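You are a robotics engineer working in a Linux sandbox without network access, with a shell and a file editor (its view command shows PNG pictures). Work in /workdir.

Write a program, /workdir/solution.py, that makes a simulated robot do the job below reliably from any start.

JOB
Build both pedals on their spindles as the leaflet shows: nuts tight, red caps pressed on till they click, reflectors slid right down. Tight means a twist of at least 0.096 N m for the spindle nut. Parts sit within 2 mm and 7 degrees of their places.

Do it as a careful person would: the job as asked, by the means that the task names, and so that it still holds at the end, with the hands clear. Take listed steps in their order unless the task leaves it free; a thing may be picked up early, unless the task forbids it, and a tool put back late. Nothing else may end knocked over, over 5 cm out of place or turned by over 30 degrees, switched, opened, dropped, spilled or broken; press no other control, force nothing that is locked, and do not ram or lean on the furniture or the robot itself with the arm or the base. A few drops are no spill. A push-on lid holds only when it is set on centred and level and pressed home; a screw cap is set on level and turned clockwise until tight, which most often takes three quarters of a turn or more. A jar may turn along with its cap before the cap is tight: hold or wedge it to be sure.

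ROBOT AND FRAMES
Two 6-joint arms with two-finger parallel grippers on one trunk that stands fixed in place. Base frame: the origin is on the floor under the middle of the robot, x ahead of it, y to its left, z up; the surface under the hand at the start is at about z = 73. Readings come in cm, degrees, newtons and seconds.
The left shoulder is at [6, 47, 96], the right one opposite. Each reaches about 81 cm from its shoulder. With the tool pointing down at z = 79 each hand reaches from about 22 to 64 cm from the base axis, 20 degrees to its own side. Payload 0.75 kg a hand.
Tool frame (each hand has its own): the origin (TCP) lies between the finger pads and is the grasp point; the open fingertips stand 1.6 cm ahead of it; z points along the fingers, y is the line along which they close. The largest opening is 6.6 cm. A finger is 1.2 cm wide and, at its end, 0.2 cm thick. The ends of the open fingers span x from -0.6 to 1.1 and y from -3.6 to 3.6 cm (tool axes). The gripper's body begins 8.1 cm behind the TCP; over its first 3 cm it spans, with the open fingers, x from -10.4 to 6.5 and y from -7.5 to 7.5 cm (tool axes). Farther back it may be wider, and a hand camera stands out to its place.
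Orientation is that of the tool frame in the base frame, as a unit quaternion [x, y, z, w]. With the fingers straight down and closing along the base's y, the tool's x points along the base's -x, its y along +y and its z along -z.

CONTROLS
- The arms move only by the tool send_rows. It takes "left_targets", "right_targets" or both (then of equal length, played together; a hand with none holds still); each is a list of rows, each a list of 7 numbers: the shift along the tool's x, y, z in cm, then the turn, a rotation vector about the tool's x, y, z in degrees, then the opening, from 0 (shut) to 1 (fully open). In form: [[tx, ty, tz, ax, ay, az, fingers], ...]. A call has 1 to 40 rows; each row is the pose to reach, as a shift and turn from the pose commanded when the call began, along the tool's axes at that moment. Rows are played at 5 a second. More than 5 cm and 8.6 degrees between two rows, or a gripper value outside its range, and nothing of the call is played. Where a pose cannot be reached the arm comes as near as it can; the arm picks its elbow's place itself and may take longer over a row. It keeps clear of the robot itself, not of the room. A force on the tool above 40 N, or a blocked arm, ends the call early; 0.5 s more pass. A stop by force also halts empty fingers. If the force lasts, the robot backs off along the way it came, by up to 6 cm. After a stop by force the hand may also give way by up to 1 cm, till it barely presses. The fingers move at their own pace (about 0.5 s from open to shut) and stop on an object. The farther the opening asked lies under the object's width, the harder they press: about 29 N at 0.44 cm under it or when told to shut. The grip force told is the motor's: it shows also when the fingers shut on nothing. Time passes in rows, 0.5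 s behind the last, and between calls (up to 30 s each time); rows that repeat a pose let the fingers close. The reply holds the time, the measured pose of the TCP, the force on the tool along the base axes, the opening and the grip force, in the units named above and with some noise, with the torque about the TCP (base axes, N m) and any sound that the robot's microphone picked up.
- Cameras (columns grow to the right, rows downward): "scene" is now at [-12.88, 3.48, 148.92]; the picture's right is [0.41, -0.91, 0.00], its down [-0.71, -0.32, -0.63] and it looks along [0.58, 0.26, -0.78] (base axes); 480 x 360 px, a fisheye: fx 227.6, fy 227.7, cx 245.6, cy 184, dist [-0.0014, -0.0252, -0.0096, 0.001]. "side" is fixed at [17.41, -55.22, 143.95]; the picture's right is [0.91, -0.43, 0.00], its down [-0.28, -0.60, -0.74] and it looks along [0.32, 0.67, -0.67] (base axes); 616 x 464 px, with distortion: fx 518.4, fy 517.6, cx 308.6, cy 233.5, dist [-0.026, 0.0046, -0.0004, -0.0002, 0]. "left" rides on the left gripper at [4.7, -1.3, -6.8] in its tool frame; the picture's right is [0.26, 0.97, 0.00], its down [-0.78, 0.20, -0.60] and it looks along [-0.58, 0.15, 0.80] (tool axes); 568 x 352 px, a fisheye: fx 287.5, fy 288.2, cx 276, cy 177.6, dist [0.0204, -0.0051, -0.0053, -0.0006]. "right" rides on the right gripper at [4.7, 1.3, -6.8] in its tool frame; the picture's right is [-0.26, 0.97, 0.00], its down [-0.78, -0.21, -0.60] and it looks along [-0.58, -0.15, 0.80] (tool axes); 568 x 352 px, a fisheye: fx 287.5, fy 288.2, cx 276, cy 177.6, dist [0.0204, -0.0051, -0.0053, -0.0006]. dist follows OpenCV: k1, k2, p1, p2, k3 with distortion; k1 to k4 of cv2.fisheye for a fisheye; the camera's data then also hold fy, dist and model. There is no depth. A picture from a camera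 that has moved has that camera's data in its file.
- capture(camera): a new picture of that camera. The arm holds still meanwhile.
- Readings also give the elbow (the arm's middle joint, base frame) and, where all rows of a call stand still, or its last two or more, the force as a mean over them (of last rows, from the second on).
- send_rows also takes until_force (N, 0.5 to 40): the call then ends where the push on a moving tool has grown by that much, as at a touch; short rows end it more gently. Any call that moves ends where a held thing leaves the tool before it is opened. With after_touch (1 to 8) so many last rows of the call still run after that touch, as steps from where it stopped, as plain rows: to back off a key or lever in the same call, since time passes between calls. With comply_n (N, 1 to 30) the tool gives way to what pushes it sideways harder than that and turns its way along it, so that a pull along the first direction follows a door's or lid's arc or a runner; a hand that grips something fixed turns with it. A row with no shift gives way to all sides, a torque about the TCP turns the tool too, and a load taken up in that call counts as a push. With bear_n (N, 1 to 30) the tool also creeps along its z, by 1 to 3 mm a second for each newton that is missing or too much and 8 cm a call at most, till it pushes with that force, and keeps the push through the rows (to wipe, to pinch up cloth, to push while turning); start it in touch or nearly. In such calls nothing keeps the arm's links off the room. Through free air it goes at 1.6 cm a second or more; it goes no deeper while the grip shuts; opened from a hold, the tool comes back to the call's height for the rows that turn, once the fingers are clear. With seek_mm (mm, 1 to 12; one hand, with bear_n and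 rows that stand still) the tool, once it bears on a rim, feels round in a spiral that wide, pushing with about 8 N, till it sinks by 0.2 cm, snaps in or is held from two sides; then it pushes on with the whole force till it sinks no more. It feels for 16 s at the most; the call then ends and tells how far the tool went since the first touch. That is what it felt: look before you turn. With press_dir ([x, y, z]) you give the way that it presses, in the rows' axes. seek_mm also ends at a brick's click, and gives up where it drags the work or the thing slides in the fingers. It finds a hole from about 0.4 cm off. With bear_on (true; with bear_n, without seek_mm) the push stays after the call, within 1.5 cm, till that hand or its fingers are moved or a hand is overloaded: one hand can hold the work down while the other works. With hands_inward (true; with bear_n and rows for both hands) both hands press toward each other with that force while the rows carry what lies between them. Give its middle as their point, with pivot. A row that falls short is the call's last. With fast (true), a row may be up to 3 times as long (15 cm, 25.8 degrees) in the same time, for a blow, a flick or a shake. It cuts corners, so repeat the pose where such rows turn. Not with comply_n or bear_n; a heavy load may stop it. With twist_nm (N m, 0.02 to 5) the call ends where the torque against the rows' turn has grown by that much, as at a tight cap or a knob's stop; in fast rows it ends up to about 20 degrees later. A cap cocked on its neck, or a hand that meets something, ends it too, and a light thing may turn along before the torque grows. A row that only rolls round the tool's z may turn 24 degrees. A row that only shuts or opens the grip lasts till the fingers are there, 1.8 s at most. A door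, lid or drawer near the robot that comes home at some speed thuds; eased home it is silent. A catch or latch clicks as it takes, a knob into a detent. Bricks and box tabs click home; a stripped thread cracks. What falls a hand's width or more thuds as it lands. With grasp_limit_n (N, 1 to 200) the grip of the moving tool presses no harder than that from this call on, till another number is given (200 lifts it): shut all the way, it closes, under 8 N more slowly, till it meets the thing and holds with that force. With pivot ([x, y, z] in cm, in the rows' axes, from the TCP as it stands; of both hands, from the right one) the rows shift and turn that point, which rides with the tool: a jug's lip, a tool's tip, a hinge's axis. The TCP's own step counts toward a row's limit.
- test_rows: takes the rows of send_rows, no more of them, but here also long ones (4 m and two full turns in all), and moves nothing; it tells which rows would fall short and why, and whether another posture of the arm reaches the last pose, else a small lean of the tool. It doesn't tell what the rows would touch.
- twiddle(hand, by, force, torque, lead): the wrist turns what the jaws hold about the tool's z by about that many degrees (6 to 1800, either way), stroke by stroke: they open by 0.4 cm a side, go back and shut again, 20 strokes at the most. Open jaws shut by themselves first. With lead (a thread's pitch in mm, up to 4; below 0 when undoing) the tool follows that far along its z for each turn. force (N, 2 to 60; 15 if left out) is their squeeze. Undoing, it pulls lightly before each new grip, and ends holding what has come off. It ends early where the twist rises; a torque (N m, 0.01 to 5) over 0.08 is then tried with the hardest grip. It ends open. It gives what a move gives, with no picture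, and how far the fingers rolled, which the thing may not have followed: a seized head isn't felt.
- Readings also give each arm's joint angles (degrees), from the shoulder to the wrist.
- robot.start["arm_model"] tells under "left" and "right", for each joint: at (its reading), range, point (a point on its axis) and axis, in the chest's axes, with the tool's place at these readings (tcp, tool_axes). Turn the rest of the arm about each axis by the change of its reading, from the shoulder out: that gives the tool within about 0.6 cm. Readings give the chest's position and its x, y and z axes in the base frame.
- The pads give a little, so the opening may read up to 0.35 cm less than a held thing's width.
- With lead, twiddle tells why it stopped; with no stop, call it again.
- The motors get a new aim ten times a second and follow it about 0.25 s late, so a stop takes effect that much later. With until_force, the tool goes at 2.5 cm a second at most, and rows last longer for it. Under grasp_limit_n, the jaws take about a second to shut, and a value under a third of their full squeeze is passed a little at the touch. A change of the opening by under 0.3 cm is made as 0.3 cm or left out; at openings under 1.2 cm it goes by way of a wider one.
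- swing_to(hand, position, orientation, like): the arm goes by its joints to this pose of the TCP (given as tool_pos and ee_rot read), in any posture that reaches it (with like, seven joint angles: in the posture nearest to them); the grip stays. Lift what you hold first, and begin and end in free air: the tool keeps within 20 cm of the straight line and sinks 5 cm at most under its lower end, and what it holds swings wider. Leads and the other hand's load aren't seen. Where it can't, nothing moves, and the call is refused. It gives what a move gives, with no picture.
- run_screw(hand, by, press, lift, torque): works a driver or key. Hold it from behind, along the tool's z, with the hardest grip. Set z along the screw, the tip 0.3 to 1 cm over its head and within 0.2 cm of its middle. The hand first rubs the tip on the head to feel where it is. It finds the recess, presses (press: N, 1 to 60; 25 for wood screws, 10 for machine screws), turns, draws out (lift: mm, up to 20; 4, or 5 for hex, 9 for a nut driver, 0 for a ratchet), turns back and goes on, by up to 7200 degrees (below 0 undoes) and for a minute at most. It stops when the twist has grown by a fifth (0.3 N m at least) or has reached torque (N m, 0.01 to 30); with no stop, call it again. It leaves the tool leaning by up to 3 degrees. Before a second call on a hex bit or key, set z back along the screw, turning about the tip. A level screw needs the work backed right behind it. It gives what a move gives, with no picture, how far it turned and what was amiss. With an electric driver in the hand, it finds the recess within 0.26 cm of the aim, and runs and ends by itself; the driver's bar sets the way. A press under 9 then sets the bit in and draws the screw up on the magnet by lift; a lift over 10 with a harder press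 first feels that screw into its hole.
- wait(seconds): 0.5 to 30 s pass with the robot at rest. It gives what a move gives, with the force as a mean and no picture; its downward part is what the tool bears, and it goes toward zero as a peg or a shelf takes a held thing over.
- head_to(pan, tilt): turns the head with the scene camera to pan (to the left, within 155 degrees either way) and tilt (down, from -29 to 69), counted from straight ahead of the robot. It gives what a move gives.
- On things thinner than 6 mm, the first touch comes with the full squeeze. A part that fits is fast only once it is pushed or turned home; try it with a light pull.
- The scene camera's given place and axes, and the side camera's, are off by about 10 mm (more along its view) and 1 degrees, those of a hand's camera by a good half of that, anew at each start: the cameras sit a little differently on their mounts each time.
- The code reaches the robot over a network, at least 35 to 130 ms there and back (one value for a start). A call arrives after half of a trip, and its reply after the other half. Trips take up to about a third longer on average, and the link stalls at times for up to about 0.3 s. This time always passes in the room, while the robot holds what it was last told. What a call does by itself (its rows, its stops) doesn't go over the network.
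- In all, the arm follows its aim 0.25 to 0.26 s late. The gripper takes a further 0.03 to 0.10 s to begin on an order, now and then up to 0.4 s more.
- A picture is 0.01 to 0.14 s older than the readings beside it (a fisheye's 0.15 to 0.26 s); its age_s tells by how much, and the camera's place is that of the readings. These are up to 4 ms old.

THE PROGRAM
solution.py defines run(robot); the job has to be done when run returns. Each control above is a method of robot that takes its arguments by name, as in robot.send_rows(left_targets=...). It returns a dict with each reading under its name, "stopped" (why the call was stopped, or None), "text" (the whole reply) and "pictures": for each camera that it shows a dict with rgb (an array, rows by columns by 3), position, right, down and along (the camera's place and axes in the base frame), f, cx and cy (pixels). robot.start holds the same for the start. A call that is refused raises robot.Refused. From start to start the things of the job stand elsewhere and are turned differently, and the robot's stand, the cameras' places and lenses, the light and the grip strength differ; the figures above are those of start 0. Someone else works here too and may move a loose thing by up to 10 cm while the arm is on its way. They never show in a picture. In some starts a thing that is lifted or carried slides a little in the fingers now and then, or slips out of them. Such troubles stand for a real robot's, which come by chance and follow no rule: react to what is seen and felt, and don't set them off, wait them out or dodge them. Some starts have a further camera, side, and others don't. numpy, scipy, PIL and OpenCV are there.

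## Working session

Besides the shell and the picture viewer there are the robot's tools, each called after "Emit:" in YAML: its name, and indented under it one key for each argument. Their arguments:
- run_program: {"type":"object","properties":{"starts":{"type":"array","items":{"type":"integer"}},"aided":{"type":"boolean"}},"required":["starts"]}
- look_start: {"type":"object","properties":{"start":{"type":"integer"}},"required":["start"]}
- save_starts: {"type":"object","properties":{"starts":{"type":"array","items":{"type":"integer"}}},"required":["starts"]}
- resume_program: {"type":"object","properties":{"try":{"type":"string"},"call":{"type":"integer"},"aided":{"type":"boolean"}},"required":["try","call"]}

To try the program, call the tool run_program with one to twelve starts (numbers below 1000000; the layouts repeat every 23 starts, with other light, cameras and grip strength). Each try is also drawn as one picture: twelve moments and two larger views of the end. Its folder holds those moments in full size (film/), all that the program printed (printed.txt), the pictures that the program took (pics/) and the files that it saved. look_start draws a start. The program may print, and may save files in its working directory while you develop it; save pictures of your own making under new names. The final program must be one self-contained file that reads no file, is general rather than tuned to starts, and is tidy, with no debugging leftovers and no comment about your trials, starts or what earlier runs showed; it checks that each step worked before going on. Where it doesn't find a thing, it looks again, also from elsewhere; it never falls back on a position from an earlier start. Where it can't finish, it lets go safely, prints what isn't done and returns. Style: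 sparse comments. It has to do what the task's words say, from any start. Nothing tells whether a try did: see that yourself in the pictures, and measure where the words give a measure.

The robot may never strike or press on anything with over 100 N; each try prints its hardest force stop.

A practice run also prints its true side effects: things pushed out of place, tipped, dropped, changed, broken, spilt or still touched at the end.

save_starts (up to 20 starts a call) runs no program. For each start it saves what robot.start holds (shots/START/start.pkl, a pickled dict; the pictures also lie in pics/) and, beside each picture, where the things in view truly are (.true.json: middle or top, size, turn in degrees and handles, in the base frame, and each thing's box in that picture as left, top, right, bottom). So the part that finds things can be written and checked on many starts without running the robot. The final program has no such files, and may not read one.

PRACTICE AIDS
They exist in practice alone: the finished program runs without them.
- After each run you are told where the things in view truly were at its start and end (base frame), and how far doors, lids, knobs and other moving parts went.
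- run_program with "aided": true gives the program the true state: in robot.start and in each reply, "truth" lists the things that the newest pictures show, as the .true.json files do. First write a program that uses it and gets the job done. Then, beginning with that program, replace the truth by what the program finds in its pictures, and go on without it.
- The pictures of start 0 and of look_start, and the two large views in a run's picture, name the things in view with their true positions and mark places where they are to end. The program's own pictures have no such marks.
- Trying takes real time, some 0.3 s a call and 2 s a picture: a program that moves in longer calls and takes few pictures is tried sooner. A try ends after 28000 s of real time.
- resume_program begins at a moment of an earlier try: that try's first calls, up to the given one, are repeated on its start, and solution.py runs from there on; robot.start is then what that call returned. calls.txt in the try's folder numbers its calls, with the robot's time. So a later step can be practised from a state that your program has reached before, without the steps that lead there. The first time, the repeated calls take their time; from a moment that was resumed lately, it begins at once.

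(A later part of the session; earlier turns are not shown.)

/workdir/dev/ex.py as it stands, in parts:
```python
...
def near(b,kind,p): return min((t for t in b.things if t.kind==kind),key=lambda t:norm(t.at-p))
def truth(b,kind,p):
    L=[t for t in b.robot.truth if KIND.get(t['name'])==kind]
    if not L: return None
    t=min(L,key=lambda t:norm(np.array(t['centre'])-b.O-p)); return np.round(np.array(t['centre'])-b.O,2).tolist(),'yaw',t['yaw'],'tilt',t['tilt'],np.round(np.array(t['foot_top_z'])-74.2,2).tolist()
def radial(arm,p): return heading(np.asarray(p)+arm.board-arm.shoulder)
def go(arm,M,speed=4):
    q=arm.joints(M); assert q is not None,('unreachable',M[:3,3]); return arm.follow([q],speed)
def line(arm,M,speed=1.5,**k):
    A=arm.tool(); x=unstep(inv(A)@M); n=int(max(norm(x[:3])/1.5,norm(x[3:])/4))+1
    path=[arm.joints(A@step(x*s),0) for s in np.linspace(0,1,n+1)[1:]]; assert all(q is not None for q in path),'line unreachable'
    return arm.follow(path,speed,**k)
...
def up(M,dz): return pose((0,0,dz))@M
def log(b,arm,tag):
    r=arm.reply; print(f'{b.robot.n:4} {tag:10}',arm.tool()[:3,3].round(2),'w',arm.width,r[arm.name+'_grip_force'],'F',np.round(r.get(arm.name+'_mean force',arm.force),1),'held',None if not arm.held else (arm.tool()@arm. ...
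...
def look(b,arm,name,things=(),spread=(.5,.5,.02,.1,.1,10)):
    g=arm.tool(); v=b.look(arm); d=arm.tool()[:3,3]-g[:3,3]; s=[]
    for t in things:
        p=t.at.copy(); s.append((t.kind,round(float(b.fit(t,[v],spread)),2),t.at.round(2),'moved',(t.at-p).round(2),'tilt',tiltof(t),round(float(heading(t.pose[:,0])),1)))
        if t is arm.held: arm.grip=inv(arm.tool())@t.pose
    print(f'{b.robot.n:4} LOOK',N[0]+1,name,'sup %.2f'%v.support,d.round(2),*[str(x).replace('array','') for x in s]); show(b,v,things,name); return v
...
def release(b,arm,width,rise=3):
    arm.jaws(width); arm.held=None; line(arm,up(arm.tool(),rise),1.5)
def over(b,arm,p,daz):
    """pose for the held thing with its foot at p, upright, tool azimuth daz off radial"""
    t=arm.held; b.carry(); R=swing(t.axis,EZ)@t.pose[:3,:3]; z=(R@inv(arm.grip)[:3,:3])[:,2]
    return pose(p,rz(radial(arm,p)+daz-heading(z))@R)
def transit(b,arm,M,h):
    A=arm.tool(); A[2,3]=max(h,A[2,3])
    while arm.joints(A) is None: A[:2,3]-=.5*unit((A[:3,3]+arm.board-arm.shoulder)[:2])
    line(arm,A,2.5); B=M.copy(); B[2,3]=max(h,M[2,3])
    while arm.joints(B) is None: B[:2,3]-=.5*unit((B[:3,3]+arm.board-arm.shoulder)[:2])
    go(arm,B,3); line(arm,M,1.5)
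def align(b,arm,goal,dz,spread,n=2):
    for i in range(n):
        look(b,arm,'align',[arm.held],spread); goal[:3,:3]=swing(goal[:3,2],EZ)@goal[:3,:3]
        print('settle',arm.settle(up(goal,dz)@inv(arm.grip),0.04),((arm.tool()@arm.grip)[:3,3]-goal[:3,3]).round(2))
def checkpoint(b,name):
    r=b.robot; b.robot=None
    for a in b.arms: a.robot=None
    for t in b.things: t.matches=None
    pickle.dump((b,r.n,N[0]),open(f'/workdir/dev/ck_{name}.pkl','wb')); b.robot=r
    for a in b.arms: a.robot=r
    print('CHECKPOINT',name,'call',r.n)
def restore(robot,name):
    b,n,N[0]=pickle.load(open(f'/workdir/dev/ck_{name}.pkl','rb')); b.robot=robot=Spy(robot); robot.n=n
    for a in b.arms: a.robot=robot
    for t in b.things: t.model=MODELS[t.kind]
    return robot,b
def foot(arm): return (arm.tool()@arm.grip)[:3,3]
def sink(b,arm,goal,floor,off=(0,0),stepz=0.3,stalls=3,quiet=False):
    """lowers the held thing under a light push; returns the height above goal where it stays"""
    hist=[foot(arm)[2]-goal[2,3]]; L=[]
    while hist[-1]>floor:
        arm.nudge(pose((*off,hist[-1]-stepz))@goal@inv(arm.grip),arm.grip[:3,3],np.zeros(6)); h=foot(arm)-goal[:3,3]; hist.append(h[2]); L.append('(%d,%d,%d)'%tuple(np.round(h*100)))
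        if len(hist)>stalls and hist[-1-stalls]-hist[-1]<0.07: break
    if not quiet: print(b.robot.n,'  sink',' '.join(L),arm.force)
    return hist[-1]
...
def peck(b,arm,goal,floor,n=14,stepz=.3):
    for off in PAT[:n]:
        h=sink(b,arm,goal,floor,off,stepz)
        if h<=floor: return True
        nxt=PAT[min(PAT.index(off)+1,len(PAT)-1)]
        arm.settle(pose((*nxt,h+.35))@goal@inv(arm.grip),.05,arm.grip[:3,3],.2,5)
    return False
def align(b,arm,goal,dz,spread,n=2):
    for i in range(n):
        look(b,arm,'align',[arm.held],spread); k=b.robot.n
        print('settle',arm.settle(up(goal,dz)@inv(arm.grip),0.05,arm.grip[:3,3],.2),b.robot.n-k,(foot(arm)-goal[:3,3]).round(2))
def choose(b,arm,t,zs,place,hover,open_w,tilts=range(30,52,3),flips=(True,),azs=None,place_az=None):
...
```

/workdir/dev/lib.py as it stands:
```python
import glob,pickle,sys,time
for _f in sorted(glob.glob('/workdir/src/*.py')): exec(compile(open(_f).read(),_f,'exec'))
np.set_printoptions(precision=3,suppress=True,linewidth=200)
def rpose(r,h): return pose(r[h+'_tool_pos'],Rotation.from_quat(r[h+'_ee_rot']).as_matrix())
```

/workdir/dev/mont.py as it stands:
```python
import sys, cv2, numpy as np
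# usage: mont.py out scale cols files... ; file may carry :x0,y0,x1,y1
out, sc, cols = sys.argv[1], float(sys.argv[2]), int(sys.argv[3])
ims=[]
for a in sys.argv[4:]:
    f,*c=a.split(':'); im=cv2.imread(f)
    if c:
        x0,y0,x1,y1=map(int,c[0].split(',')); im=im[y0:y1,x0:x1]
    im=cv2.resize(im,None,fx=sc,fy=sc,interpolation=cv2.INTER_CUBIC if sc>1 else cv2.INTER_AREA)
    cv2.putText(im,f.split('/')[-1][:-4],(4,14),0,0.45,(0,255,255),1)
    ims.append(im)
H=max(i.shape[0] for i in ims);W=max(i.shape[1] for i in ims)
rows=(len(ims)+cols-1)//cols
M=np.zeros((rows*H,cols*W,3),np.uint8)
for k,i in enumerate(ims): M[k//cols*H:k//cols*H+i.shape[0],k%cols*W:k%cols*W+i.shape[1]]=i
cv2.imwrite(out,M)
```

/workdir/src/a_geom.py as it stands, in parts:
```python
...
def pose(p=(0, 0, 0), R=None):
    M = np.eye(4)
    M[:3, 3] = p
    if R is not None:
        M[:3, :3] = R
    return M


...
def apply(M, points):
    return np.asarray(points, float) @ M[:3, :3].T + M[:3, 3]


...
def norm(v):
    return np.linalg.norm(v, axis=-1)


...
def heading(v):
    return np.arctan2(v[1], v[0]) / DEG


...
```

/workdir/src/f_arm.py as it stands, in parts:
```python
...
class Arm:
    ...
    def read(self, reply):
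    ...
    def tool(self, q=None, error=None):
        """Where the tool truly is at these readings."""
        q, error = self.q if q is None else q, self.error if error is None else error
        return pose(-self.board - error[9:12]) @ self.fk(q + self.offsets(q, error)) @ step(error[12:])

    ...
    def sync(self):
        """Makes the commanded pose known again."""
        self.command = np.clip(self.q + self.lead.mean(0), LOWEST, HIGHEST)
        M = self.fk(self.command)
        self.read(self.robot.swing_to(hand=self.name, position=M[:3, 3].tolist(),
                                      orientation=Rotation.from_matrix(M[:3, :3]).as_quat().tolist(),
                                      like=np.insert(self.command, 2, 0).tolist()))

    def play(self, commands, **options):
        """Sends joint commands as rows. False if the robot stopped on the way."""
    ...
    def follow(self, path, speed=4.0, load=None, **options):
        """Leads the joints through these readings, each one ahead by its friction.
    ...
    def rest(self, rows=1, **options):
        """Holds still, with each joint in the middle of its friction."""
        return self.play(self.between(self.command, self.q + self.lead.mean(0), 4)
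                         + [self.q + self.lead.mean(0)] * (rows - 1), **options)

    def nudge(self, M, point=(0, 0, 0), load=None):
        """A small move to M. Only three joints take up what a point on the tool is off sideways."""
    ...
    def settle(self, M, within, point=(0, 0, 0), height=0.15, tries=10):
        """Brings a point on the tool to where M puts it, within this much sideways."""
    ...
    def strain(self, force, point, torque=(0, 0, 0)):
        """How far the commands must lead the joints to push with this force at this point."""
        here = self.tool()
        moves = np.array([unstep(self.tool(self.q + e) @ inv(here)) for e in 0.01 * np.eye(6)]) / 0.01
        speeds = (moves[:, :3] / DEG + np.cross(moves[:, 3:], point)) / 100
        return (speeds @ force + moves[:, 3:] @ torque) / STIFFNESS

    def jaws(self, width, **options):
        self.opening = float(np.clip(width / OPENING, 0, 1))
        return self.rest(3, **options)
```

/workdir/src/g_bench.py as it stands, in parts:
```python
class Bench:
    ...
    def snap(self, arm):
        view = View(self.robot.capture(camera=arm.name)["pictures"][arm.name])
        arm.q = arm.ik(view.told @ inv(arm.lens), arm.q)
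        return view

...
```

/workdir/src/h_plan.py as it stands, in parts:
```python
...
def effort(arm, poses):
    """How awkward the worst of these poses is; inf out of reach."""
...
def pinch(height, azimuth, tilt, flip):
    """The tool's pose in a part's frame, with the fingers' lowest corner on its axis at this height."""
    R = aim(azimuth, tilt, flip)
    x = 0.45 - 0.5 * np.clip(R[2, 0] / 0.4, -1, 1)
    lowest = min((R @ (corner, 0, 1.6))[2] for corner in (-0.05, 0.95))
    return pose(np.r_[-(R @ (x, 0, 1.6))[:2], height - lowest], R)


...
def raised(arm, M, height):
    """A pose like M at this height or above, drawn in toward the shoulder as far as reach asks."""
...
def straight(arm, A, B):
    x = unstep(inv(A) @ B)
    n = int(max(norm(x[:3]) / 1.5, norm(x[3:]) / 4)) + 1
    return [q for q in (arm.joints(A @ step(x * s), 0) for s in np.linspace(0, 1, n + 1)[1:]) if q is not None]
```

View /tmp/a.png

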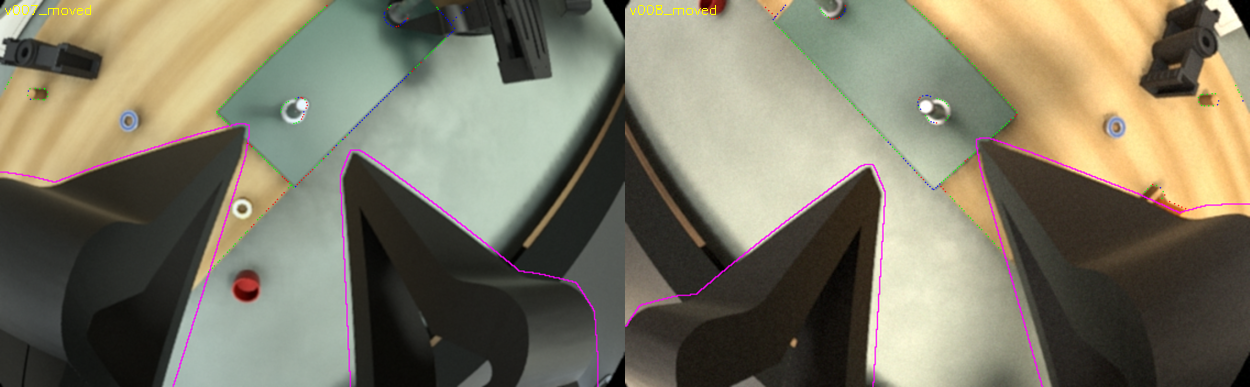

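```bash
cd /workdir && ls runs; for n in 013 014 017 024; do echo == $n; cat runs/${n}_start0/solution.py; done
```

```text
003_start0
004_start0
005_start1
005_start2
005_start3
005_start7
006_start0
006_start1
006_start2
007_start0
007_start1
008_start1
009_start1
010_start1
011_start0
011_start1
012_start1
013_start0
014_start0
015_start0
016_start0
017_start0
018_start0
019_start0
020_start0
021_start0
022_start0
023_start0
024_start0
025_start0
026_start0
027_start0
== 013
import sys; sys.path.insert(0,'/workdir/dev')
from ex import *
def run(robot):
    robot,b=restore(robot,'body0'); arm=b.arms[1]; S=np.array([0,-SPINDLE_Y,0])
    body=near(b,'body',S); body.pose=pose(S+[0,0,SEAT],rz(28))
    t=near(b,'bearing',(-3,-16.5,1)); tilt=40
    pick(b,arm,t,-15,tilt,0.15,3.6)
    line(arm,up(arm.tool(),3),1.5); look(b,arm,'lifted',[t],(.1,.1,.05,1,1,2)); print(truth(b,'bearing',t.at))
    goal=over(b,arm,S+[0,0,9.0],-15)
    transit(b,arm,up(goal,2.6)@inv(arm.grip),14); align(b,arm,goal,2.3,(.05,.05,.02,1,1,2)); print(truth(b,'bearing',t.at))
    print(peck(b,arm,goal,1.3)); print(peck(b,arm,goal,0.1,3,.25)); look(b,arm,'down',[t],(.1,.1,.1,2,2,2)); print(truth(b,'bearing',t.at))
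    release(b,arm,3.6,2); look(b,arm,'released',[t],(.2,.2,.5,2,2,5)); print(truth(b,'bearing',t.at))
    checkpoint(b,'bearing0')
    p=S+[0,0,12.5]
    for daz,tl,flip in ((-15,50,False),(15,55,False)):
        go(arm,pose(p+[0,0,2],aim(radial(arm,p)+daz,tl,flip)),2); look(b,arm,'side')
== 014
import sys; sys.path.insert(0,'/workdir/dev')
from ex import *
def run(robot):
    robot,b=restore(robot,'body0'); arm=b.arms[1]; S=np.array([0,-SPINDLE_Y,0])
    body=near(b,'body',S); body.pose=pose(S+[0,0,SEAT],rz(28))
    t=near(b,'bearing',(-3,-16.5,1)); tilt,flip,d1,d2=choose(b,arm,t,.15,S+[0,0,9],3,3.6)
    pick(b,arm,t,d1,tilt,0.15,3.6)
    line(arm,up(arm.tool(),3),1.5); look(b,arm,'lifted',[t],(.1,.1,.05,1,1,2)); print(truth(b,'bearing',t.at))
    goal=over(b,arm,S+[0,0,9.0],d2)
    transit(b,arm,up(goal,2.6)@inv(arm.grip),14); align(b,arm,goal,2.3,(.05,.05,.02,1,1,2)); print(truth(b,'bearing',t.at))
    print(peck(b,arm,goal,1.3)); print(peck(b,arm,goal,0.1,3,.25)); look(b,arm,'down',[t],(.1,.1,.1,2,2,2)); print(truth(b,'bearing',t.at))
    release(b,arm,3.6,2); look(b,arm,'released',[t],(.2,.2,.5,2,2,5)); print(truth(b,'bearing',t.at))
    checkpoint(b,'bearing0')
    p=S+[0,0,12.5]
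    for daz,tl,flip in ((-15,42,False),):
        go(arm,pose(p+[0,0,2],aim(radial(arm,p)+daz,tl,flip)),2); look(b,arm,'side')
== 017
import sys; sys.path.insert(0,'/workdir/dev')
from ex import *
def run(robot):
    robot,b=restore(robot,'body0'); arm=b.arms[1]; S=np.array([0,-SPINDLE_Y,0])
    body=near(b,'body',S); body.pose=pose(S+[0,0,SEAT],rz(28))
    t=near(b,'bearing',(-3,-16.5,1)); tilt,flip,d1,d2=choose(b,arm,t,-.35,S+[0,0,9],3,3.6)
    pick(b,arm,t,d1,tilt,-.35,3.6)
    line(arm,up(arm.tool(),3),1.5); look(b,arm,'lifted',[t],(.1,.1,.05,1,1,2)); print(truth(b,'bearing',t.at))
    goal=over(b,arm,S+[0,0,9.0],d2)
    transit(b,arm,up(goal,2.6)@inv(arm.grip),14); align(b,arm,goal,2.3,(.05,.05,.02,1,1,2)); print(truth(b,'bearing',t.at))
    b.goal=goal
    checkpoint(b,'hoverb')
    rng=np.random.default_rng(0); out=unit(arm.tool()[:3,2]*[1,1,0]); side=np.cross(EZ,out); P=arm.grip[:3,3]
    def rel(): h=foot(arm)-goal[:3,3]; return '(%d,%d,%d)'%(round(h@out*100),round(h@side*100),round(h[2]*100))
    for lean in (0,5,8):
        G=pose(goal[:3,3],rot(-side*lean)@goal[:3,:3])
        for k in range(6):
            n0=robot.n; bias=-out*(0.06 if lean else 0)
            arm.settle(pose(bias+[0,0,2.1])@G@inv(arm.grip),.06,P,.15,6); s=[robot.n-n0,rel()]
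            for i in range(7):
                h=foot(arm)[2]-goal[2,3]
                if h<1.25: break
                arm.nudge(pose(bias*(i<2)+[0,0,h-.3-.05*i])@G@inv(arm.grip),P,np.zeros(6)); s.append(rel())
            ok=foot(arm)[2]-goal[2,3]<1.3
            b.snap(arm); print(lean,'OK ' if ok else 'no ',*s,truth(b,'bearing',t.at)[::4])
== 024
import sys; sys.path.insert(0,'/workdir/dev')
from ex import *
from bore import through
def run(robot):
    robot,b=restore(robot,'hoverb'); arm=b.arms[1]; t=arm.held; goal=b.goal
    out=unit(arm.tool()[:3,2]*[1,1,0]); side=np.cross(EZ,out)
    arm.read(robot.wait(seconds=.5)); arm.opening=2.6/OPENING; arm.sync(); arm.held=None; t.pose[:3,3]=[-.1,-6.4,10.3]
    line(arm,up(arm.tool(),1.8),.5); arm.rest(2); v=b.snap(arm); v.pose=arm.tool()@arm.mount; r=through(v,t.at); print(r); c=np.r_[r[0],10.3]
    arm.jaws(1.15); R=arm.tool()[:3,:3]; P=R.T@corner(R)
    def at(z): return pose(np.r_[c[:2],z]-corner(R),R)
    def Z(): return apply(arm.tool(),P)[2]
    def see(tag):
        b.snap(arm); T=truth(b,'bearing',t.at); d=apply(arm.tool(),P)-c; B=np.array([out,side,EZ]); print(robot.n,tag,(B@d).round(2),arm.width,np.round(B@arm.reply.get('right_mean force',arm.force),1),T[0],T[4:]); return T[0][2]
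    arm.settle(at(11.3),.05,P,.15,10); see('hover')
    for i in range(2): arm.nudge(at(Z()-.25),P,np.zeros(6))
    for F in (4,8,12,16,20,24,28,32):
        arm.follow([arm.q+np.array([0,.1,0,0,0,0])],.3,load=arm.strain(np.array([0,0,-F])+out*F*.1,apply(arm.tool(),P))); arm.play([arm.command]*3); z=see(f'push{F}')
        if z<10: break
    arm.settle(at(Z()+.5),.2,P,.15,3); see('end')
```

```bash
cd /workdir && cat runs/011_start0/solution.py; cat >> dev/ex.py <<'E'
def pick2(b,arm,t,Gf,width,force=None,hover=2.5):
    """Gf(): grasp pose"""
    if t in b.steady: b.steady.remove(t)
    A=raised(arm,arm.tool(),16)
    if norm(A[:3,3]-arm.tool()[:3,3])>.3: arm.follow(straight(arm,arm.tool(),A),3)
    arm.opening=width/OPENING; go(arm,raised(arm,up(Gf(),5),16)); top=t.at[2]+HEIGHT[t.kind]+1.6-Gf()[2,3]
    line(arm,up(Gf(),top+hover),2); look(b,arm,'pre',[t]); line(arm,up(Gf(),0.6),1); look(b,arm,'pre2',[t]); print('settle',arm.settle(Gf(),0.07)); log(b,arm,'at')
    arm.jaws(0,grasp_limit_n=force or 200); log(b,arm,'shut'); arm.held=t; arm.grip=inv(arm.tool())@t.pose
    look(b,arm,'shut',[t],(.2,.2,.03,1,1,3))
def spindle(b,s): return apply(b.holder.pose,[0,s*SPINDLE_Y,0])
E
cat > solution.py <<'E'
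import sys; sys.path.insert(0,'/workdir/dev')
from ex import *
def run(robot):
    robot,b=restore(robot,'moved'); b.O=b.O-[.6,0,0]; arm=b.arms[1]; S=spindle(b,-1)
    t=near(b,'body',(6,-15,0)); tilt,flip,d1,d2=choose(b,arm,t,6.0,S+[0,0,SEAT],9,4.5,azs=heading(t.pose[:,0])+np.array([-15,-8,0,8,15,165,180,195]))
    az=radial(arm,t.at)+d1
    pick2(b,arm,t,lambda:pose(t.at)@pinch(6.0,az,tilt,flip),4.5,hover=1.5)
    line(arm,up(arm.tool(),3),1.5); look(b,arm,'lifted',[t],(.1,.1,.05,2,2,2)); print(truth(b,'body',t.at))
    goal=over(b,arm,S+[0,0,SEAT],d2)
    transit(b,arm,up(goal,9)@inv(arm.grip),19.5); align(b,arm,goal,8.6,(.05,.05,.02,1,1,2)); print(truth(b,'body',t.at),S)
    print(peck(b,arm,goal,0.1,14,.4)); look(b,arm,'down',[t],(.1,.1,.1,2,2,2)); print(truth(b,'body',t.at))
    release(b,arm,4.5,4); look(b,arm,'released',[t],(.2,.2,.2,2,2,5)); print(truth(b,'body',t.at))
    checkpoint(b,'m_body')
    t=near(b,'bearing',(-3,-16.5,1)); az=radial(arm,t.at)+25
    tilt=next(tl for tl in range(0,30,2) if effort(arm,[pose(t.at)@pinch(z,az,tl,True) for z in (0,4)])<2); print('tilt',tilt)
    pick2(b,arm,t,lambda:pose(t.at)@pinch(0,az,tilt,True),3.6)
    line(arm,up(arm.tool(),3),1.5); look(b,arm,'lifted',[t],(.1,.1,.05,1,1,2)); print(truth(b,'bearing',t.at))
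    goal=over(b,arm,S+[0,0,9.0],25)
    transit(b,arm,up(goal,2.6)@inv(arm.grip),15); align(b,arm,goal,2.3,(.05,.05,.02,1,1,2)); print(truth(b,'bearing',t.at),truth(b,'body',S))
    b.goal=goal; checkpoint(b,'m_hoverb')
E
```

```text
import sys; sys.path.insert(0,'/workdir/dev')
from ex import *
def run(robot):
    robot,b=setup(robot); arm=b.arms[1]; arm.sync()
    def P(p,daz,tilt,flip): return pose(p,aim(radial(arm,p)+daz,tilt,flip))
    go(arm,P((-14,-18,22),-25,25,True)); print('cal',b.calibrate(arm))
    body=near(b,'body',(8,-20,0)); S=np.array([0,-SPINDLE_Y,0])
    arm.opening=1
    for p,daz,tilt in (((-6,-15,19),20,35),((-2,-12,19),-20,40)):
        go(arm,P(p,daz,tilt,True)); look(b,arm,'survey',[body])
    tilt=max(38,reachable(arm,S+[0,0,20],-15),reachable(arm,body.at+[0,0,14],-15)); print('tilt',tilt)
    pick(b,arm,body,-15,tilt,6.2,4.5)
    line(arm,up(arm.tool(),3),1.5); look(b,arm,'lifted',[body],(.1,.1,.1,1,1,2)); print(truth(b,'body',body.at))
    goal=over(b,arm,S+[0,0,SEAT],-15)
    transit(b,arm,up(goal,9)@inv(arm.grip),20); align(b,arm,goal,8.7,(.05,.05,.05,.5,.5,2)); print(truth(b,'body',body.at))
    print(peck(b,arm,goal,7.2)); line(arm,up(goal,3.3)@inv(arm.grip),1); align(b,arm,goal,3.1,(.05,.05,.05,.5,.5,2),1); print(truth(b,'body',body.at))
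    print(peck(b,arm,goal,1.5)); sink(b,arm,goal,-1)
    look(b,arm,'down',[body],(.1,.1,.1,2,2,2)); print(truth(b,'body',body.at))
    release(b,arm,4.5); look(b,arm,'released',[body],(.2,.2,.5,2,2,5)); print(truth(b,'body',body.at))
    checkpoint(b,'body%d'%round(b.O[1]))
```

Emit:
resume_program:
  try: "027_start0"
  call: 67
  aided: true

```text
start 0: the program ran to its end; ended at 303 s after 141 calls; force stops 0; side effects: ped bearing1 is still touched; picture: runs/028_start0/film.png
truly, at the start (base frame, cm): pedal body middle [65.6, 16.8, 77.7], turned 28.0 degrees; pedal bearing middle [55.5, 16.0, 75.3], turned -90.0 degrees; amber reflector middle [54.5, 24.0, 77.0], turned -90.0 degrees; amber reflector middle [54.5, 29.5, 77.0], turned -90.0 degrees; pedal body middle [64.7, -15.7, 77.7], turned 19.0 degrees; pedal bearing middle [55.5, -17.0, 75.3], turned -90.0 degrees; amber reflector middle [54.5, -25.0, 77.0], turned -90.0 degrees; amber reflector middle [54.5, -30.5, 77.0], turned -90.0 degrees; spindle nut middle [42.9, 14.9, 74.6], turned 28.0 degrees; dust cap middle [36.8, 20.6, 74.1], turned -153.0 degrees; spindle nut middle [47.0, -17.0, 74.6], turned -90.0 degrees; dust cap middle [41.9, -23.9, 75.3], turned -177.0 degrees; blue nipple driver middle [36.2, 49.0, 79.6], turned -90.0 degrees; rim plug middle [25.3, 47.6, 75.2], turned -90.0 degrees; driver holder middle [36.0, 49.0, 75.3], turned -90.0 degrees; rim plug middle [21.7, 47.6, 75.2], turned -90.0 degrees
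truly, at the end (base frame, cm): pedal body middle [65.0, 16.8, 77.7], turned 28.0 degrees; pedal bearing middle [54.9, 16.0, 75.3], turned -90.0 degrees; amber reflector middle [53.9, 24.0, 77.0], turned -90.0 degrees; amber reflector middle [53.9, 29.5, 77.0], turned -90.0 degrees; pedal body middle [44.6, -6.4, 80.3], turned 121.0 degrees; pedal bearing middle [44.8, -6.4, 85.8], turned -137.0 degrees; amber reflector middle [53.9, -25.0, 77.0], turned -90.0 degrees; amber reflector middle [53.9, -30.5, 77.0], turned -90.0 degrees; spindle nut middle [42.3, 14.9, 74.6], turned 28.0 degrees; dust cap middle [36.8, 20.6, 74.1], turned -153.0 degrees; spindle nut middle [46.4, -17.0, 74.6], turned -90.0 degrees; dust cap middle [41.3, -23.9, 75.3], turned -177.0 degrees; pedal holder middle [44.7, -0.1, 79.6], turned -91.0 degrees; pedal parts board middle [55.8, -0.5, 74.7], turned -90.0 degrees; blue nipple driver middle [36.2, 49.0, 79.6], turned -90.0 degrees; driver holder middle [36.0, 49.0, 75.3], turned -90.0 degrees
,-6,319) (6,-2,278) (-7,-3,233) (-6,-3,231) (-6,-2,231) (-5,-2,231) [-10.1  -9.9   7.3]
118   sink (12,11,239) (11,10,240) (10,9,240) (13,12,240) [5.9 1.9 5.5]
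127   sink (17,2,238) (17,4,237) (16,6,238) (16,6,238) [-6.6 -5.6  6.9]
133   sink (-4,7,236) (1,7,235) (0,9,234) (-1,9,233) [-2.1 -1.6  7.3]
140   sink (11,7,238) (13,10,237) (14,11,237) (14,11,237) [ 1.1 -4.5 10.1]
146   sink (12,-9,240) (6,4,238) (5,5,238) (6,5,238) [-4.7 -2.6  4.6]
155   sink (-5,1,231) (-4,3,230) (-4,3,230) (-4,4,229) [-7.  -7.8  7.8]
169   sink (10,-5,234) (-8,-9,183) (-7,-6,148) (-4,-7,130) (1,-7,108) (0,-5,90) (-5,-8,56) (-4,-9,14) (-8,-5,-23) [-5.8 -5.5  5.3]
True
 171 LOOK 15 down sup 0.73 [0.01 0.06 0.14] ('body', 0.69, ([-13.39,  -5.78,   2.55]), 'moved', ([ 0.06, -0.05,  0.04]), 'tilt', ([-0.2,  0.3]), 121.1)
([-13.2, -5.8, 6.1], 'yaw', 121.0, 'tilt', 1, [2.6, 9.6])
 175 LOOK 16 released sup 0.65 [ 0.08 -0.12 -0.02] ('body', 0.8, ([-13.36,  -5.78,   2.53]), 'moved', ([ 0.02,  0.  , -0.03]), 'tilt', ([-0.8, -0.1]), 121.0)
([-13.3, -5.9, 6.1], 'yaw', 121.0, 'tilt', 0, [2.6, 9.6])
CHECKPOINT m_body call 175
tilt 0
 180 LOOK 17 pre sup 0.71 [-0.1  -0.    0.08] ('bearing', 0.96, ([ -3.13, -16.44,   0.8 ]), 'moved', ([-0.13,  0.06, -0.  ]), 'tilt', ([-0., -0.]), -90.0)
 183 LOOK 18 pre2 sup 0.64 [ 0.04 -0.12 -0.06] ('bearing', 0.66, ([ -3.15, -16.43,   0.79]), 'moved', ([-0.02,  0.02, -0.01]), 'tilt', ([-0., -0.]), -90.0)
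settle True
 185 at         [ -3.39 -16.76   2.37] w 3.58 0.0 F [ 8.   5.4 -0.6] held None
 186 shut       [ -3.38 -16.77   2.34] w 1.76 29.0 F [8.3 5.1 0. ] held None
 188 LOOK 19 shut sup 0.69 [ 0.01 -0.03 -0.  ] ('bearing', 0.5, ([ -3.18, -16.45,   0.78]), 'moved', ([-0.03,  0.  , -0.01]), 'tilt', ([-0.2, -0.2]), -90.1)
 191 LOOK 20 lifted sup 0.61 [ 0.04 -0.06 -0.06] ('bearing', 0.26, ([ -3.12, -16.4 ,   3.83]), 'moved', ([ 0.01, -0.  , -0.02]), 'tilt', ([-0.6, -0.6]), -90.0)
([-3.0, -16.4, 4.2], 'yaw', -90.0, 'tilt', 1, [3.8, 4.5])
 197 LOOK 21 align sup 0.75 [-0.09  0.06 -0.21] ('bearing', 0.37, ([-13.36,  -5.65,  11.29]), 'moved', ([ 0.08,  0.  , -0.01]), 'tilt', ([-0.4, -0. ]), -137.3)
settle True 7 [0.03 0.03 2.28]
 206 LOOK 22 align sup 0.77 [-0.06 -0.11  0.03] ('bearing', 0.39, ([-13.36,  -5.83,  11.3 ]), 'moved', ([ 0.02, -0.  , -0.01]), 'tilt', ([-0.6,  0.4]), -137.4)
settle True 2 [0.03 0.02 2.32]
([-13.1, -5.9, 11.6], 'yaw', -137.0, 'tilt', 1, [11.3, 11.9]) ([-13.3, -5.9, 6.1], 'yaw', 121.0, 'tilt', 0, [2.6, 9.6])
CHECKPOINT m_hoverb call 208
```

```bash
cd /workdir && python dev/mont.py /tmp/a.png 0.55 2 runs/028_start0/v0{18,20,21,22}*.png; head -40 runs/028_start0/printed.txt | cut -c1-260
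```

```text
plan [  0.5  36.    1.  -24.1  60. ]
  72 LOOK 9 pre sup 0.96 [0.19 0.26 0.12] ('body', 0.54, ([  6.09, -15.19,   0.02]), 'moved', ([-0.11,  0.01,  0.02]), 'tilt', ([-0.,  0.]), 18.8)
  75 LOOK 10 pre2 sup 0.92 [-0.04 -0.11 -0.12] ('body', 0.72, ([  6.12, -15.17,   0.04]), 'moved', ([0.03, 0.02, 0.02]), 'tilt', ([-0., -0.]), 18.8)
settle True
  80 at         [  5.21 -15.2    7.34] w 4.44 0.0 F [-1.1 -2.1 -0.6] held None
  81 shut       [  5.21 -15.17   7.38] w 2.38 29.1 F [-0.4 -0.3 -0.2] held None
  83 LOOK 11 shut sup 0.91 [-0.02 -0.08 -0.03] ('body', 0.66, ([  6.2 , -15.27,   0.05]), 'moved', ([ 0.11, -0.03,  0.03]), 'tilt', ([-0.8,  0.8]), 19.1)
  86 LOOK 12 lifted sup 0.94 [-0.06 -0.12  0.04] ('body', 0.72, ([  5.87, -15.25,   2.34]), 'moved', ([0.01, 0.08, 0.02]), 'tilt', ([-0.3,  0. ]), 18.8)
([5.9, -15.2, 5.8], 'yaw', 19.0, 'tilt', 0, [2.2, 9.3])
  92 LOOK 13 align sup 0.82 [ 0.3  -0.27 -0.13] ('body', 0.75, ([-12.9 ,  -6.18,  11.45]), 'moved', ([-0.01,  0.02,  0.  ]), 'tilt', ([-0.7, -0.2]), 121.2)
settle True 3 [-0.04  0.01  8.48]
  97 LOOK 14 align sup 0.78 [ 0.06 -0.03 -0.01] ('body', 0.74, ([-13.35,  -5.75,  11.08]), 'moved', ([-0.,  0.,  0.]), 'tilt', ([0.1, 0.1]), 120.6)
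settle True 0 [0.01 0.   8.47]
([-13.1, -5.7, 14.8], 'yaw', 120.0, 'tilt', 1, [11.2, 18.4]) [-13.361  -5.755   0.003]
113   sink (4,-7,805) (3,-2,749) (11,8,725) (0,2,679) (1,-9,615) (5,-7,588) (4,-4,532) (1,-11,485) (-4,-7,430) (4,-8,377) (1,-6,319) (6,-2,278) (-7,-3,233) (-6,-3,231) (-6,-2,231) (-5,-2,231) [-10.1  -9.9   7.3]
118   sink (12,11,239) (11,10,240) (10,9,240) (13,12,240) [5.9 1.9 5.5]
127   sink (17,2,238) (17,4,237) (16,6,238) (16,6,238) [-6.6 -5.6  6.9]
133   sink (-4,7,236) (1,7,235) (0,9,234) (-1,9,233) [-2.1 -1.6  7.3]
140   sink (11,7,238) (13,10,237) (14,11,237) (14,11,237) [ 1.1 -4.5 10.1]
146   sink (12,-9,240) (6,4,238) (5,5,238) (6,5,238) [-4.7 -2.6  4.6]
155   sink (-5,1,231) (-4,3,230) (-4,3,230) (-4,4,229) [-7.  -7.8  7.8]
169   sink (10,-5,234) (-8,-9,183) (-7,-6,148) (-4,-7,130) (1,-7,108) (0,-5,90) (-5,-8,56) (-4,-9,14) (-8,-5,-23) [-5.8 -5.5  5.3]
True
 171 LOOK 15 down sup 0.73 [0.01 0.06 0.14] ('body', 0.69, ([-13.39,  -5.78,   2.55]), 'moved', ([ 0.06, -0.05,  0.04]), 'tilt', ([-0.2,  0.3]), 121.1)
([-13.2, -5.8, 6.1], 'yaw', 121.0, 'tilt', 1, [2.6, 9.6])
 175 LOOK 16 released sup 0.65 [ 0.08 -0.12 -0.02] ('body', 0.8, ([-13.36,  -5.78,   2.53]), 'moved', ([ 0.02,  0.  , -0.03]), 'tilt', ([-0.8, -0.1]), 121.0)
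([-13.3, -5.9, 6.1], 'yaw', 121.0, 'tilt', 0, [2.6, 9.6])
CHECKPOINT m_body call 175
tilt 0
 180 LOOK 17 pre sup 0.71 [-0.1  -0.    0.08] ('bearing', 0.96, ([ -3.13, -16.44,   0.8 ]), 'moved', ([-0.13,  0.06, -0.  ]), 'tilt', ([-0., -0.]), -90.0)
 183 LOOK 18 pre2 sup 0.64 [ 0.04 -0.12 -0.06] ('bearing', 0.66, ([ -3.15, -16.43,   0.79]), 'moved', ([-0.02,  0.02, -0.01]), 'tilt', ([-0., -0.]), -90.0)
settle True
 185 at         [ -3.39 -16.76   2.37] w 3.58 0.0 F [ 8.   5.4 -0.6] held None
 186 shut       [ -3.38 -16.77   2.34] w 1.76 29.0 F [8.3 5.1 0. ] held None
 188 LOOK 19 shut sup 0.69 [ 0.01 -0.03 -0.  ] ('bearing', 0.5, ([ -3.18, -16.45,   0.78]), 'moved', ([-0.03,  0.  , -0.01]), 'tilt', ([-0.2, -0.2]), -90.1)
 191 LOOK 20 lifted sup 0.61 [ 0.04 -0.06 -0.06] ('bearing', 0.26, ([ -3.12, -16.4 ,   3.83]), 'moved', ([ 0.01, -0.  , -0.02]), 'tilt', ([-0.6, -0.6]), -90.0)
([-3.0, -16.4, 4.2], 'yaw', -90.0, 'tilt', 1, [3.8, 4.5])
 197 LOOK 21 align sup 0.75 [-0.09  0.06 -0.21] ('bearing', 0.37, ([-13.36,  -5.65,  11.29]), 'moved', ([ 0.08,  0.  , -0.01]), 'tilt', ([-0.4, -0. ]), -137.3)
settle True 7 [0.03 0.03 2.28]
 206 LOOK 22 align sup 0.77 [-0.06 -0.11  0.03] ('bearing', 0.39, ([-13.36,  -5.83,  11.3 ]), 'moved', ([ 0.02, -0.  , -0.01]), 'tilt', ([-0.6,  0.4]), -137.4)
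```

View /tmp/a.png

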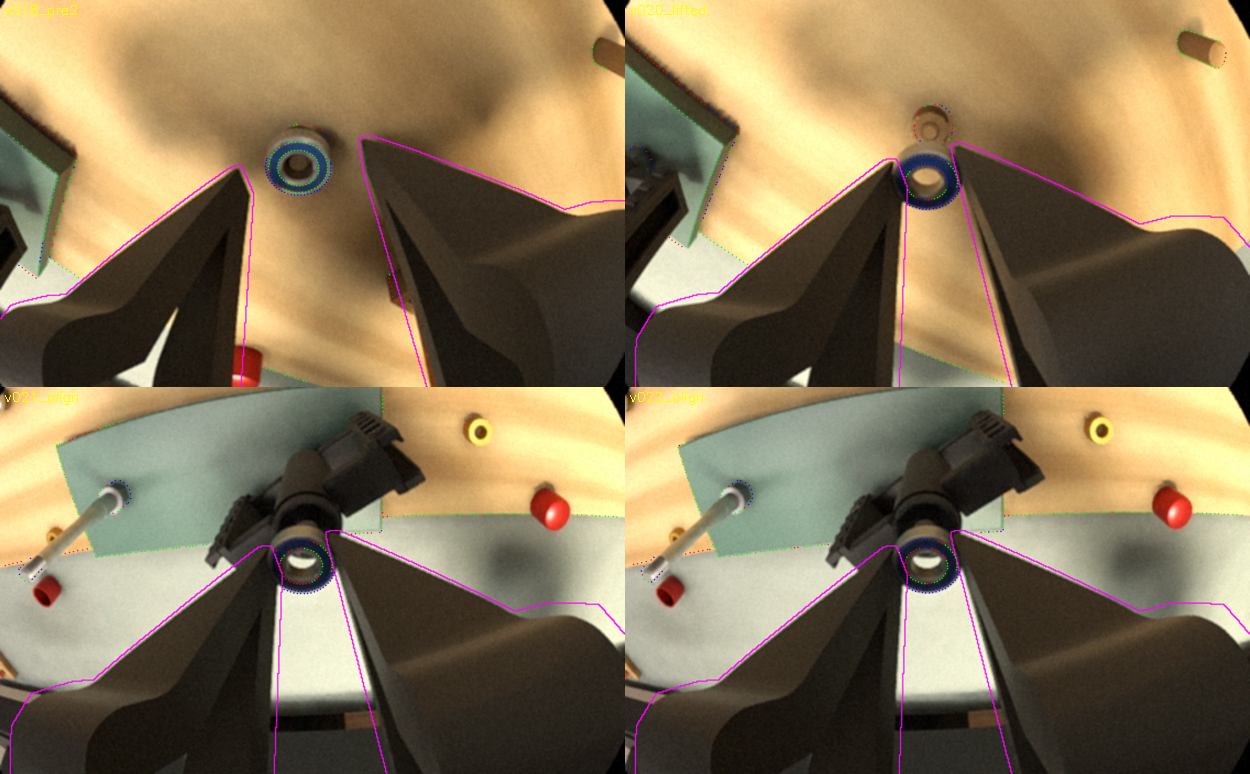

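```bash
cd /workdir
cat > solution.py <<'E'
import sys; sys.path.insert(0,'/workdir/dev')
from ex import *
def run(robot):
    robot,b=restore(robot,'m_hoverb'); arm=b.arms[1]; t=arm.held; goal=pose((-.17,0,0))@b.goal; P=arm.grip[:3,3]
    def see(tag):
        b.snap(arm); T=truth(b,'bearing',t.at); print(robot.n,tag,(foot(arm)-goal[:3,3]).round(2),arm.width,np.round(arm.reply.get('right_mean force',arm.force),1),T[0],T[4:],truth(b,'body',t.at)[::4]); return T[5][0]
    arm.settle(up(goal,2.1)@inv(arm.grip),.04,P,.15,8); see('hover')
    sink(b,arm,goal,0.6,stepz=.25); z=see('sunk')
    for F in (4,8,12,16,20,24):
        if z<9.8: break
        arm.follow([arm.q+np.array([0,.1,0,0,0,0])],.3,load=arm.strain(np.array([0,0,-F]),foot(arm))); arm.play([arm.command]*3); z=see(f'push{F}')
    arm.rest(3); see('rest')
E
```

```text
(no output)
```

Emit:
resume_program:
  try: "028_start0"
  call: 208
  aided: true

```text
start 0: the program ran to its end; ended at 331 s after 30 calls; force stops 0; side effects: ped body1 is still touched; ped bearing1 is still touched; picture: runs/029_start0/film.png
truly, at the start (base frame, cm): pedal body middle [65.6, 16.8, 77.7], turned 28.0 degrees; pedal bearing middle [55.5, 16.0, 75.3], turned -90.0 degrees; amber reflector middle [54.5, 24.0, 77.0], turned -90.0 degrees; amber reflector middle [54.5, 29.5, 77.0], turned -90.0 degrees; pedal body middle [64.7, -15.7, 77.7], turned 19.0 degrees; pedal bearing middle [55.5, -17.0, 75.3], turned -90.0 degrees; amber reflector middle [54.5, -25.0, 77.0], turned -90.0 degrees; amber reflector middle [54.5, -30.5, 77.0], turned -90.0 degrees; spindle nut middle [42.9, 14.9, 74.6], turned 28.0 degrees; dust cap middle [36.8, 20.6, 74.1], turned -153.0 degrees; spindle nut middle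 [47.0, -17.0, 74.6], turned -90.0 degrees; dust cap middle [41.9, -23.9, 75.3], turned -177.0 degrees; blue nipple driver middle [36.2, 49.0, 79.6], turned -90.0 degrees; rim plug middle [25.3, 47.6, 75.2], turned -90.0 degrees; driver holder middle [36.0, 49.0, 75.3], turned -90.0 degrees; rim plug middle [21.7, 47.6, 75.2], turned -90.0 degrees
truly, at the end (base frame, cm): pedal body middle [65.0, 16.8, 77.7], turned 28.0 degrees; pedal bearing middle [54.9, 16.0, 75.3], turned -90.0 degrees; pedal body middle [44.6, -6.3, 80.3], turned 121.0 degrees; pedal bearing middle [44.6, -6.4, 85.0], turned -137.0 degrees; amber reflector middle [53.9, -25.0, 77.0], turned -90.0 degrees; amber reflector middle [53.9, -30.5, 77.0], turned -90.0 degrees; spindle nut middle [42.3, 14.9, 74.6], turned 28.0 degrees; dust cap middle [36.8, 20.6, 74.1], turned -153.0 degrees; spindle nut middle [46.4, -17.0, 74.6], turned -90.0 degrees; dust cap middle [41.2, -23.9, 75.3], turned -177.0 degrees; pedal holder middle [44.7, -0.1, 79.6], turned -91.0 degrees; pedal parts board middle [55.8, -0.5, 74.7], turned -90.0 degrees; blue nipple driver middle [36.2, 49.0, 79.6], turned -90.0 degrees; driver holder middle [36.0, 49.0, 75.3], turned -90.0 degrees; rim plug middle [25.3, 47.6, 75.2], turned -90.0 degrees; rim plug middle [21.7, 47.6, 75.2], turned -90.0 degrees
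211 hover [-0.02 -0.06  2.15] 1.76 [-6.1 -6.2 -2.1] [-13.3, -5.9, 11.5] (1, [11.2, 11.8]) ([-13.3, -5.9, 6.1], 0)
217   sink (12,17,187) (-3,1,170) (5,3,161) (6,5,160) (6,5,160) (6,5,160) [ 1.4 -0.5  7.1]
218 sunk [ 0.04 -0.03  1.62] 1.76 [ 0.5 -0.1  8.2] [-13.3, -5.9, 11.0] (1, [10.7, 11.3]) ([-13.3, -5.9, 6.1], 0)
221 push4 [ 0.05 -0.02  1.61] 1.76 [ 4.4  3.7 11.3] [-13.3, -5.9, 11.0] (0, [10.7, 11.3]) ([-13.3, -5.9, 6.1], 0)
224 push8 [ 0.07 -0.04  1.46] 1.76 [-4.6 -5.4  7.7] [-13.3, -5.9, 10.8] (1, [10.5, 11.2]) ([-13.3, -5.9, 6.1], 0)
227 push12 [ 0.03 -0.06  1.22] 1.76 [ 8.2  9.  15.9] [-13.3, -5.9, 10.8] (1, [10.5, 11.1]) ([-13.3, -5.9, 6.1], 0)
230 push16 [-0.05 -0.08  0.65] 1.76 [ 1.7  2.  13.7] [-13.3, -5.9, 10.8] (3, [10.4, 11.1]) ([-13.3, -5.9, 6.1], 0)
233 push20 [-0.06 -0.06  0.56] 1.72 [ 9.8 10.6 26.6] [-13.3, -5.9, 10.8] (3, [10.4, 11.1]) ([-13.3, -5.8, 6.1], 0)
236 push24 [-0.06 -0.07  0.55] 1.72 [ 1.   0.9 26.2] [-13.3, -5.9, 10.8] (3, [10.4, 11.1]) ([-13.3, -5.8, 6.1], 0)
238 rest [-0.09 -0.04  0.59] 1.72 [ 0.2  0.2 -2.7] [-13.3, -5.9, 10.8] (3, [10.4, 11.1]) ([-13.3, -5.8, 6.1], 0)
```

```bash
cd /workdir && cat > solution.py <<'E'
import sys; sys.path.insert(0,'/workdir/dev')
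from ex import *
def run(robot):
    robot,b=restore(robot,'m_hoverb'); arm=b.arms[1]; t=arm.held; goal=pose((-.17,0,0))@b.goal; robot.n=238
    arm.read(robot.wait(seconds=.5)); arm.opening=2.8/OPENING; arm.sync(); arm.jaws(2.8); arm.held=None; c=goal[:3,3]+[0,-.04,0]
    line(arm,up(arm.tool(),2.5),.5); arm.jaws(1.0); R=arm.tool()[:3,:3]; P=np.array([.45,0,1.6])
    def at(z): return pose(np.r_[c[:2],z]-R@P,R)
    def Z(): return apply(arm.tool(),P)[2]
    def see(tag):
        b.snap(arm); T=truth(b,'bearing',c); print(robot.n,tag,(apply(arm.tool(),P)-c).round(2),arm.width,np.round(arm.reply.get('right_mean force',arm.force),1),T[0],T[4:],truth(b,'body',c)[::4]); return T[5][0]
    arm.settle(at(11.5),.05,P,.15,10); see('hover')
    for i in range(3): arm.nudge(at(Z()-.25),P,np.zeros(6))
    for F in (4,8,12,16,20,24,28,32):
        arm.follow([arm.q+np.array([0,.1,0,0,0,0])],.3,load=arm.strain(np.array([0,0,-F]),apply(arm.tool(),P))); arm.play([arm.command]*3); z=see(f'push{F}')
        if z<9.3: break
    arm.settle(at(Z()+.5),.2,P,.15,3); see('end')
E
```

```text
(no output)
```

Emit:
resume_program:
  try: "029_start0"
  call: 238
  aided: true

```text
start 0: the program ran to its end; ended at 375 s after 41 calls; force stops 1, the hardest at 40 N; side effects: none; picture: runs/030_start0/film.png
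truly, at the start (base frame, cm): pedal body middle [65.6, 16.8, 77.7], turned 28.0 degrees; pedal bearing middle [55.5, 16.0, 75.3], turned -90.0 degrees; amber reflector middle [54.5, 24.0, 77.0], turned -90.0 degrees; amber reflector middle [54.5, 29.5, 77.0], turned -90.0 degrees; pedal body middle [64.7, -15.7, 77.7], turned 19.0 degrees; pedal bearing middle [55.5, -17.0, 75.3], turned -90.0 degrees; amber reflector middle [54.5, -25.0, 77.0], turned -90.0 degrees; amber reflector middle [54.5, -30.5, 77.0], turned -90.0 degrees; spindle nut middle [42.9, 14.9, 74.6], turned 28.0 degrees; dust cap middle [36.8, 20.6, 74.1], turned -153.0 degrees; spindle nut middle [47.0, -17.0, 74.6], turned -90.0 degrees; dust cap middle [41.9, -23.9, 75.3], turned -177.0 degrees; blue nipple driver middle [36.2, 49.0, 79.6], turned -90.0 degrees; rim plug middle [25.3, 47.6, 75.2], turned -90.0 degrees; driver holder middle [36.0, 49.0, 75.3], turned -90.0 degrees; rim plug middle [21.7, 47.6, 75.2], turned -90.0 degrees
truly, at the end (base frame, cm): pedal body middle [65.0, 16.8, 77.7], turned 28.0 degrees; pedal bearing middle [54.9, 16.0, 75.3], turned -90.0 degrees; amber reflector middle [53.9, 24.0, 77.0], turned -90.0 degrees; amber reflector middle [53.9, 29.5, 77.0], turned -90.0 degrees; pedal body middle [44.6, -6.4, 80.3], turned 121.0 degrees; pedal bearing middle [44.6, -6.4, 83.7], turned -137.0 degrees; amber reflector middle [53.8, -25.0, 77.0], turned -90.0 degrees; amber reflector middle [53.8, -30.5, 77.0], turned -90.0 degrees; spindle nut middle [42.3, 14.9, 74.6], turned 28.0 degrees; dust cap middle [36.8, 20.6, 74.1], turned -153.0 degrees; spindle nut middle [46.4, -17.0, 74.6], turned -90.0 degrees; dust cap middle [41.2, -23.9, 75.3], turned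 -177.0 degrees; pedal holder middle [44.7, -0.2, 79.6], turned -91.0 degrees; pedal parts board middle [55.8, -0.5, 74.7], turned -90.0 degrees; blue nipple driver middle [36.2, 49.0, 79.6], turned -90.0 degrees; driver holder middle [36.0, 49.0, 75.3], turned -90.0 degrees
249 hover [ 0.01 -0.12  2.63] 1.02 [-2.2 -4.  -0.4] [-13.3, -5.9, 10.8] (3, [10.4, 11.1]) ([-13.3, -5.8, 6.1], 0)
255 push4 [-0.01 -0.05  2.07] 1.04 [-1.1 -1.2  7.5] [-13.3, -5.9, 10.8] (2, [10.4, 11.1]) ([-13.3, -5.8, 6.1], 0)
258 push8 [ 0.03 -0.03  2.01] 1.04 [-5.  -5.1  8.4] [-13.3, -5.9, 10.8] (1, [10.4, 11.1]) ([-13.3, -5.8, 6.1], 0)
261 push12 [ 0.06 -0.05  1.95] 1.04 [ 2.3  2.8 16.5] [-13.3, -5.9, 10.7] (1, [10.4, 11.0]) ([-13.3, -5.8, 6.1], 0)
264 push16 [ 0.04 -0.06  1.91] 1.04 [ 3.3  3.6 18.3] [-13.3, -5.9, 10.7] (1, [10.3, 11.0]) ([-13.3, -5.8, 6.1], 0)
267 push20 [ 0.02 -0.06  1.67] 1.04 [ 7.   7.8 21.6] [-13.3, -5.9, 10.4] (1, [10.1, 10.7]) ([-13.3, -5.8, 6.1], 0)
270 push24 [ 0.04 -0.09  1.32] 1.04 [ 6.4  6.9 22.4] [-13.3, -5.9, 10.1] (1, [9.7, 10.4]) ([-13.3, -5.8, 6.1], 0)
273 push28 [ 0.02 -0.09  0.88] 1.04 [12.  13.5 25.2] [-13.3, -5.9, 9.6] (2, [9.3, 10.0]) ([-13.3, -5.8, 6.1], 0)
   # 274 send_rows ['stops so far: 1, the hardest at 40 N', 'stopped in row 4 (right hand): the force on the tool passed its limit at 40 N (the readings are from after the stop); the commanded pose is now the measured one']
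right arm stopped: stopped in row 4 (right hand): the force on the tool passed its limit at 40 N (the readings are from after the stop); the commanded pose is now the measured one
   # 275 swing_to ['stops so far: 1, the hardest at 40 N']
   # 276 send_rows ['stops so far: 1, the hardest at 40 N']
277 push32 [0.07 0.01 0.85] 1.02 [6.3 6.9 0.5] [-13.3, -5.9, 9.5] (2, [9.2, 9.9]) ([-13.3, -5.9, 6.1], 0)
   # 278 send_rows ['stops so far: 1, the hardest at 40 N']
279 end [-0.04 -0.06  1.41] 1.02 [ -8.6 -10.2  -0.4] [-13.3, -5.9, 9.5] (2, [9.2, 9.9]) ([-13.3, -5.9, 6.1], 0)
```

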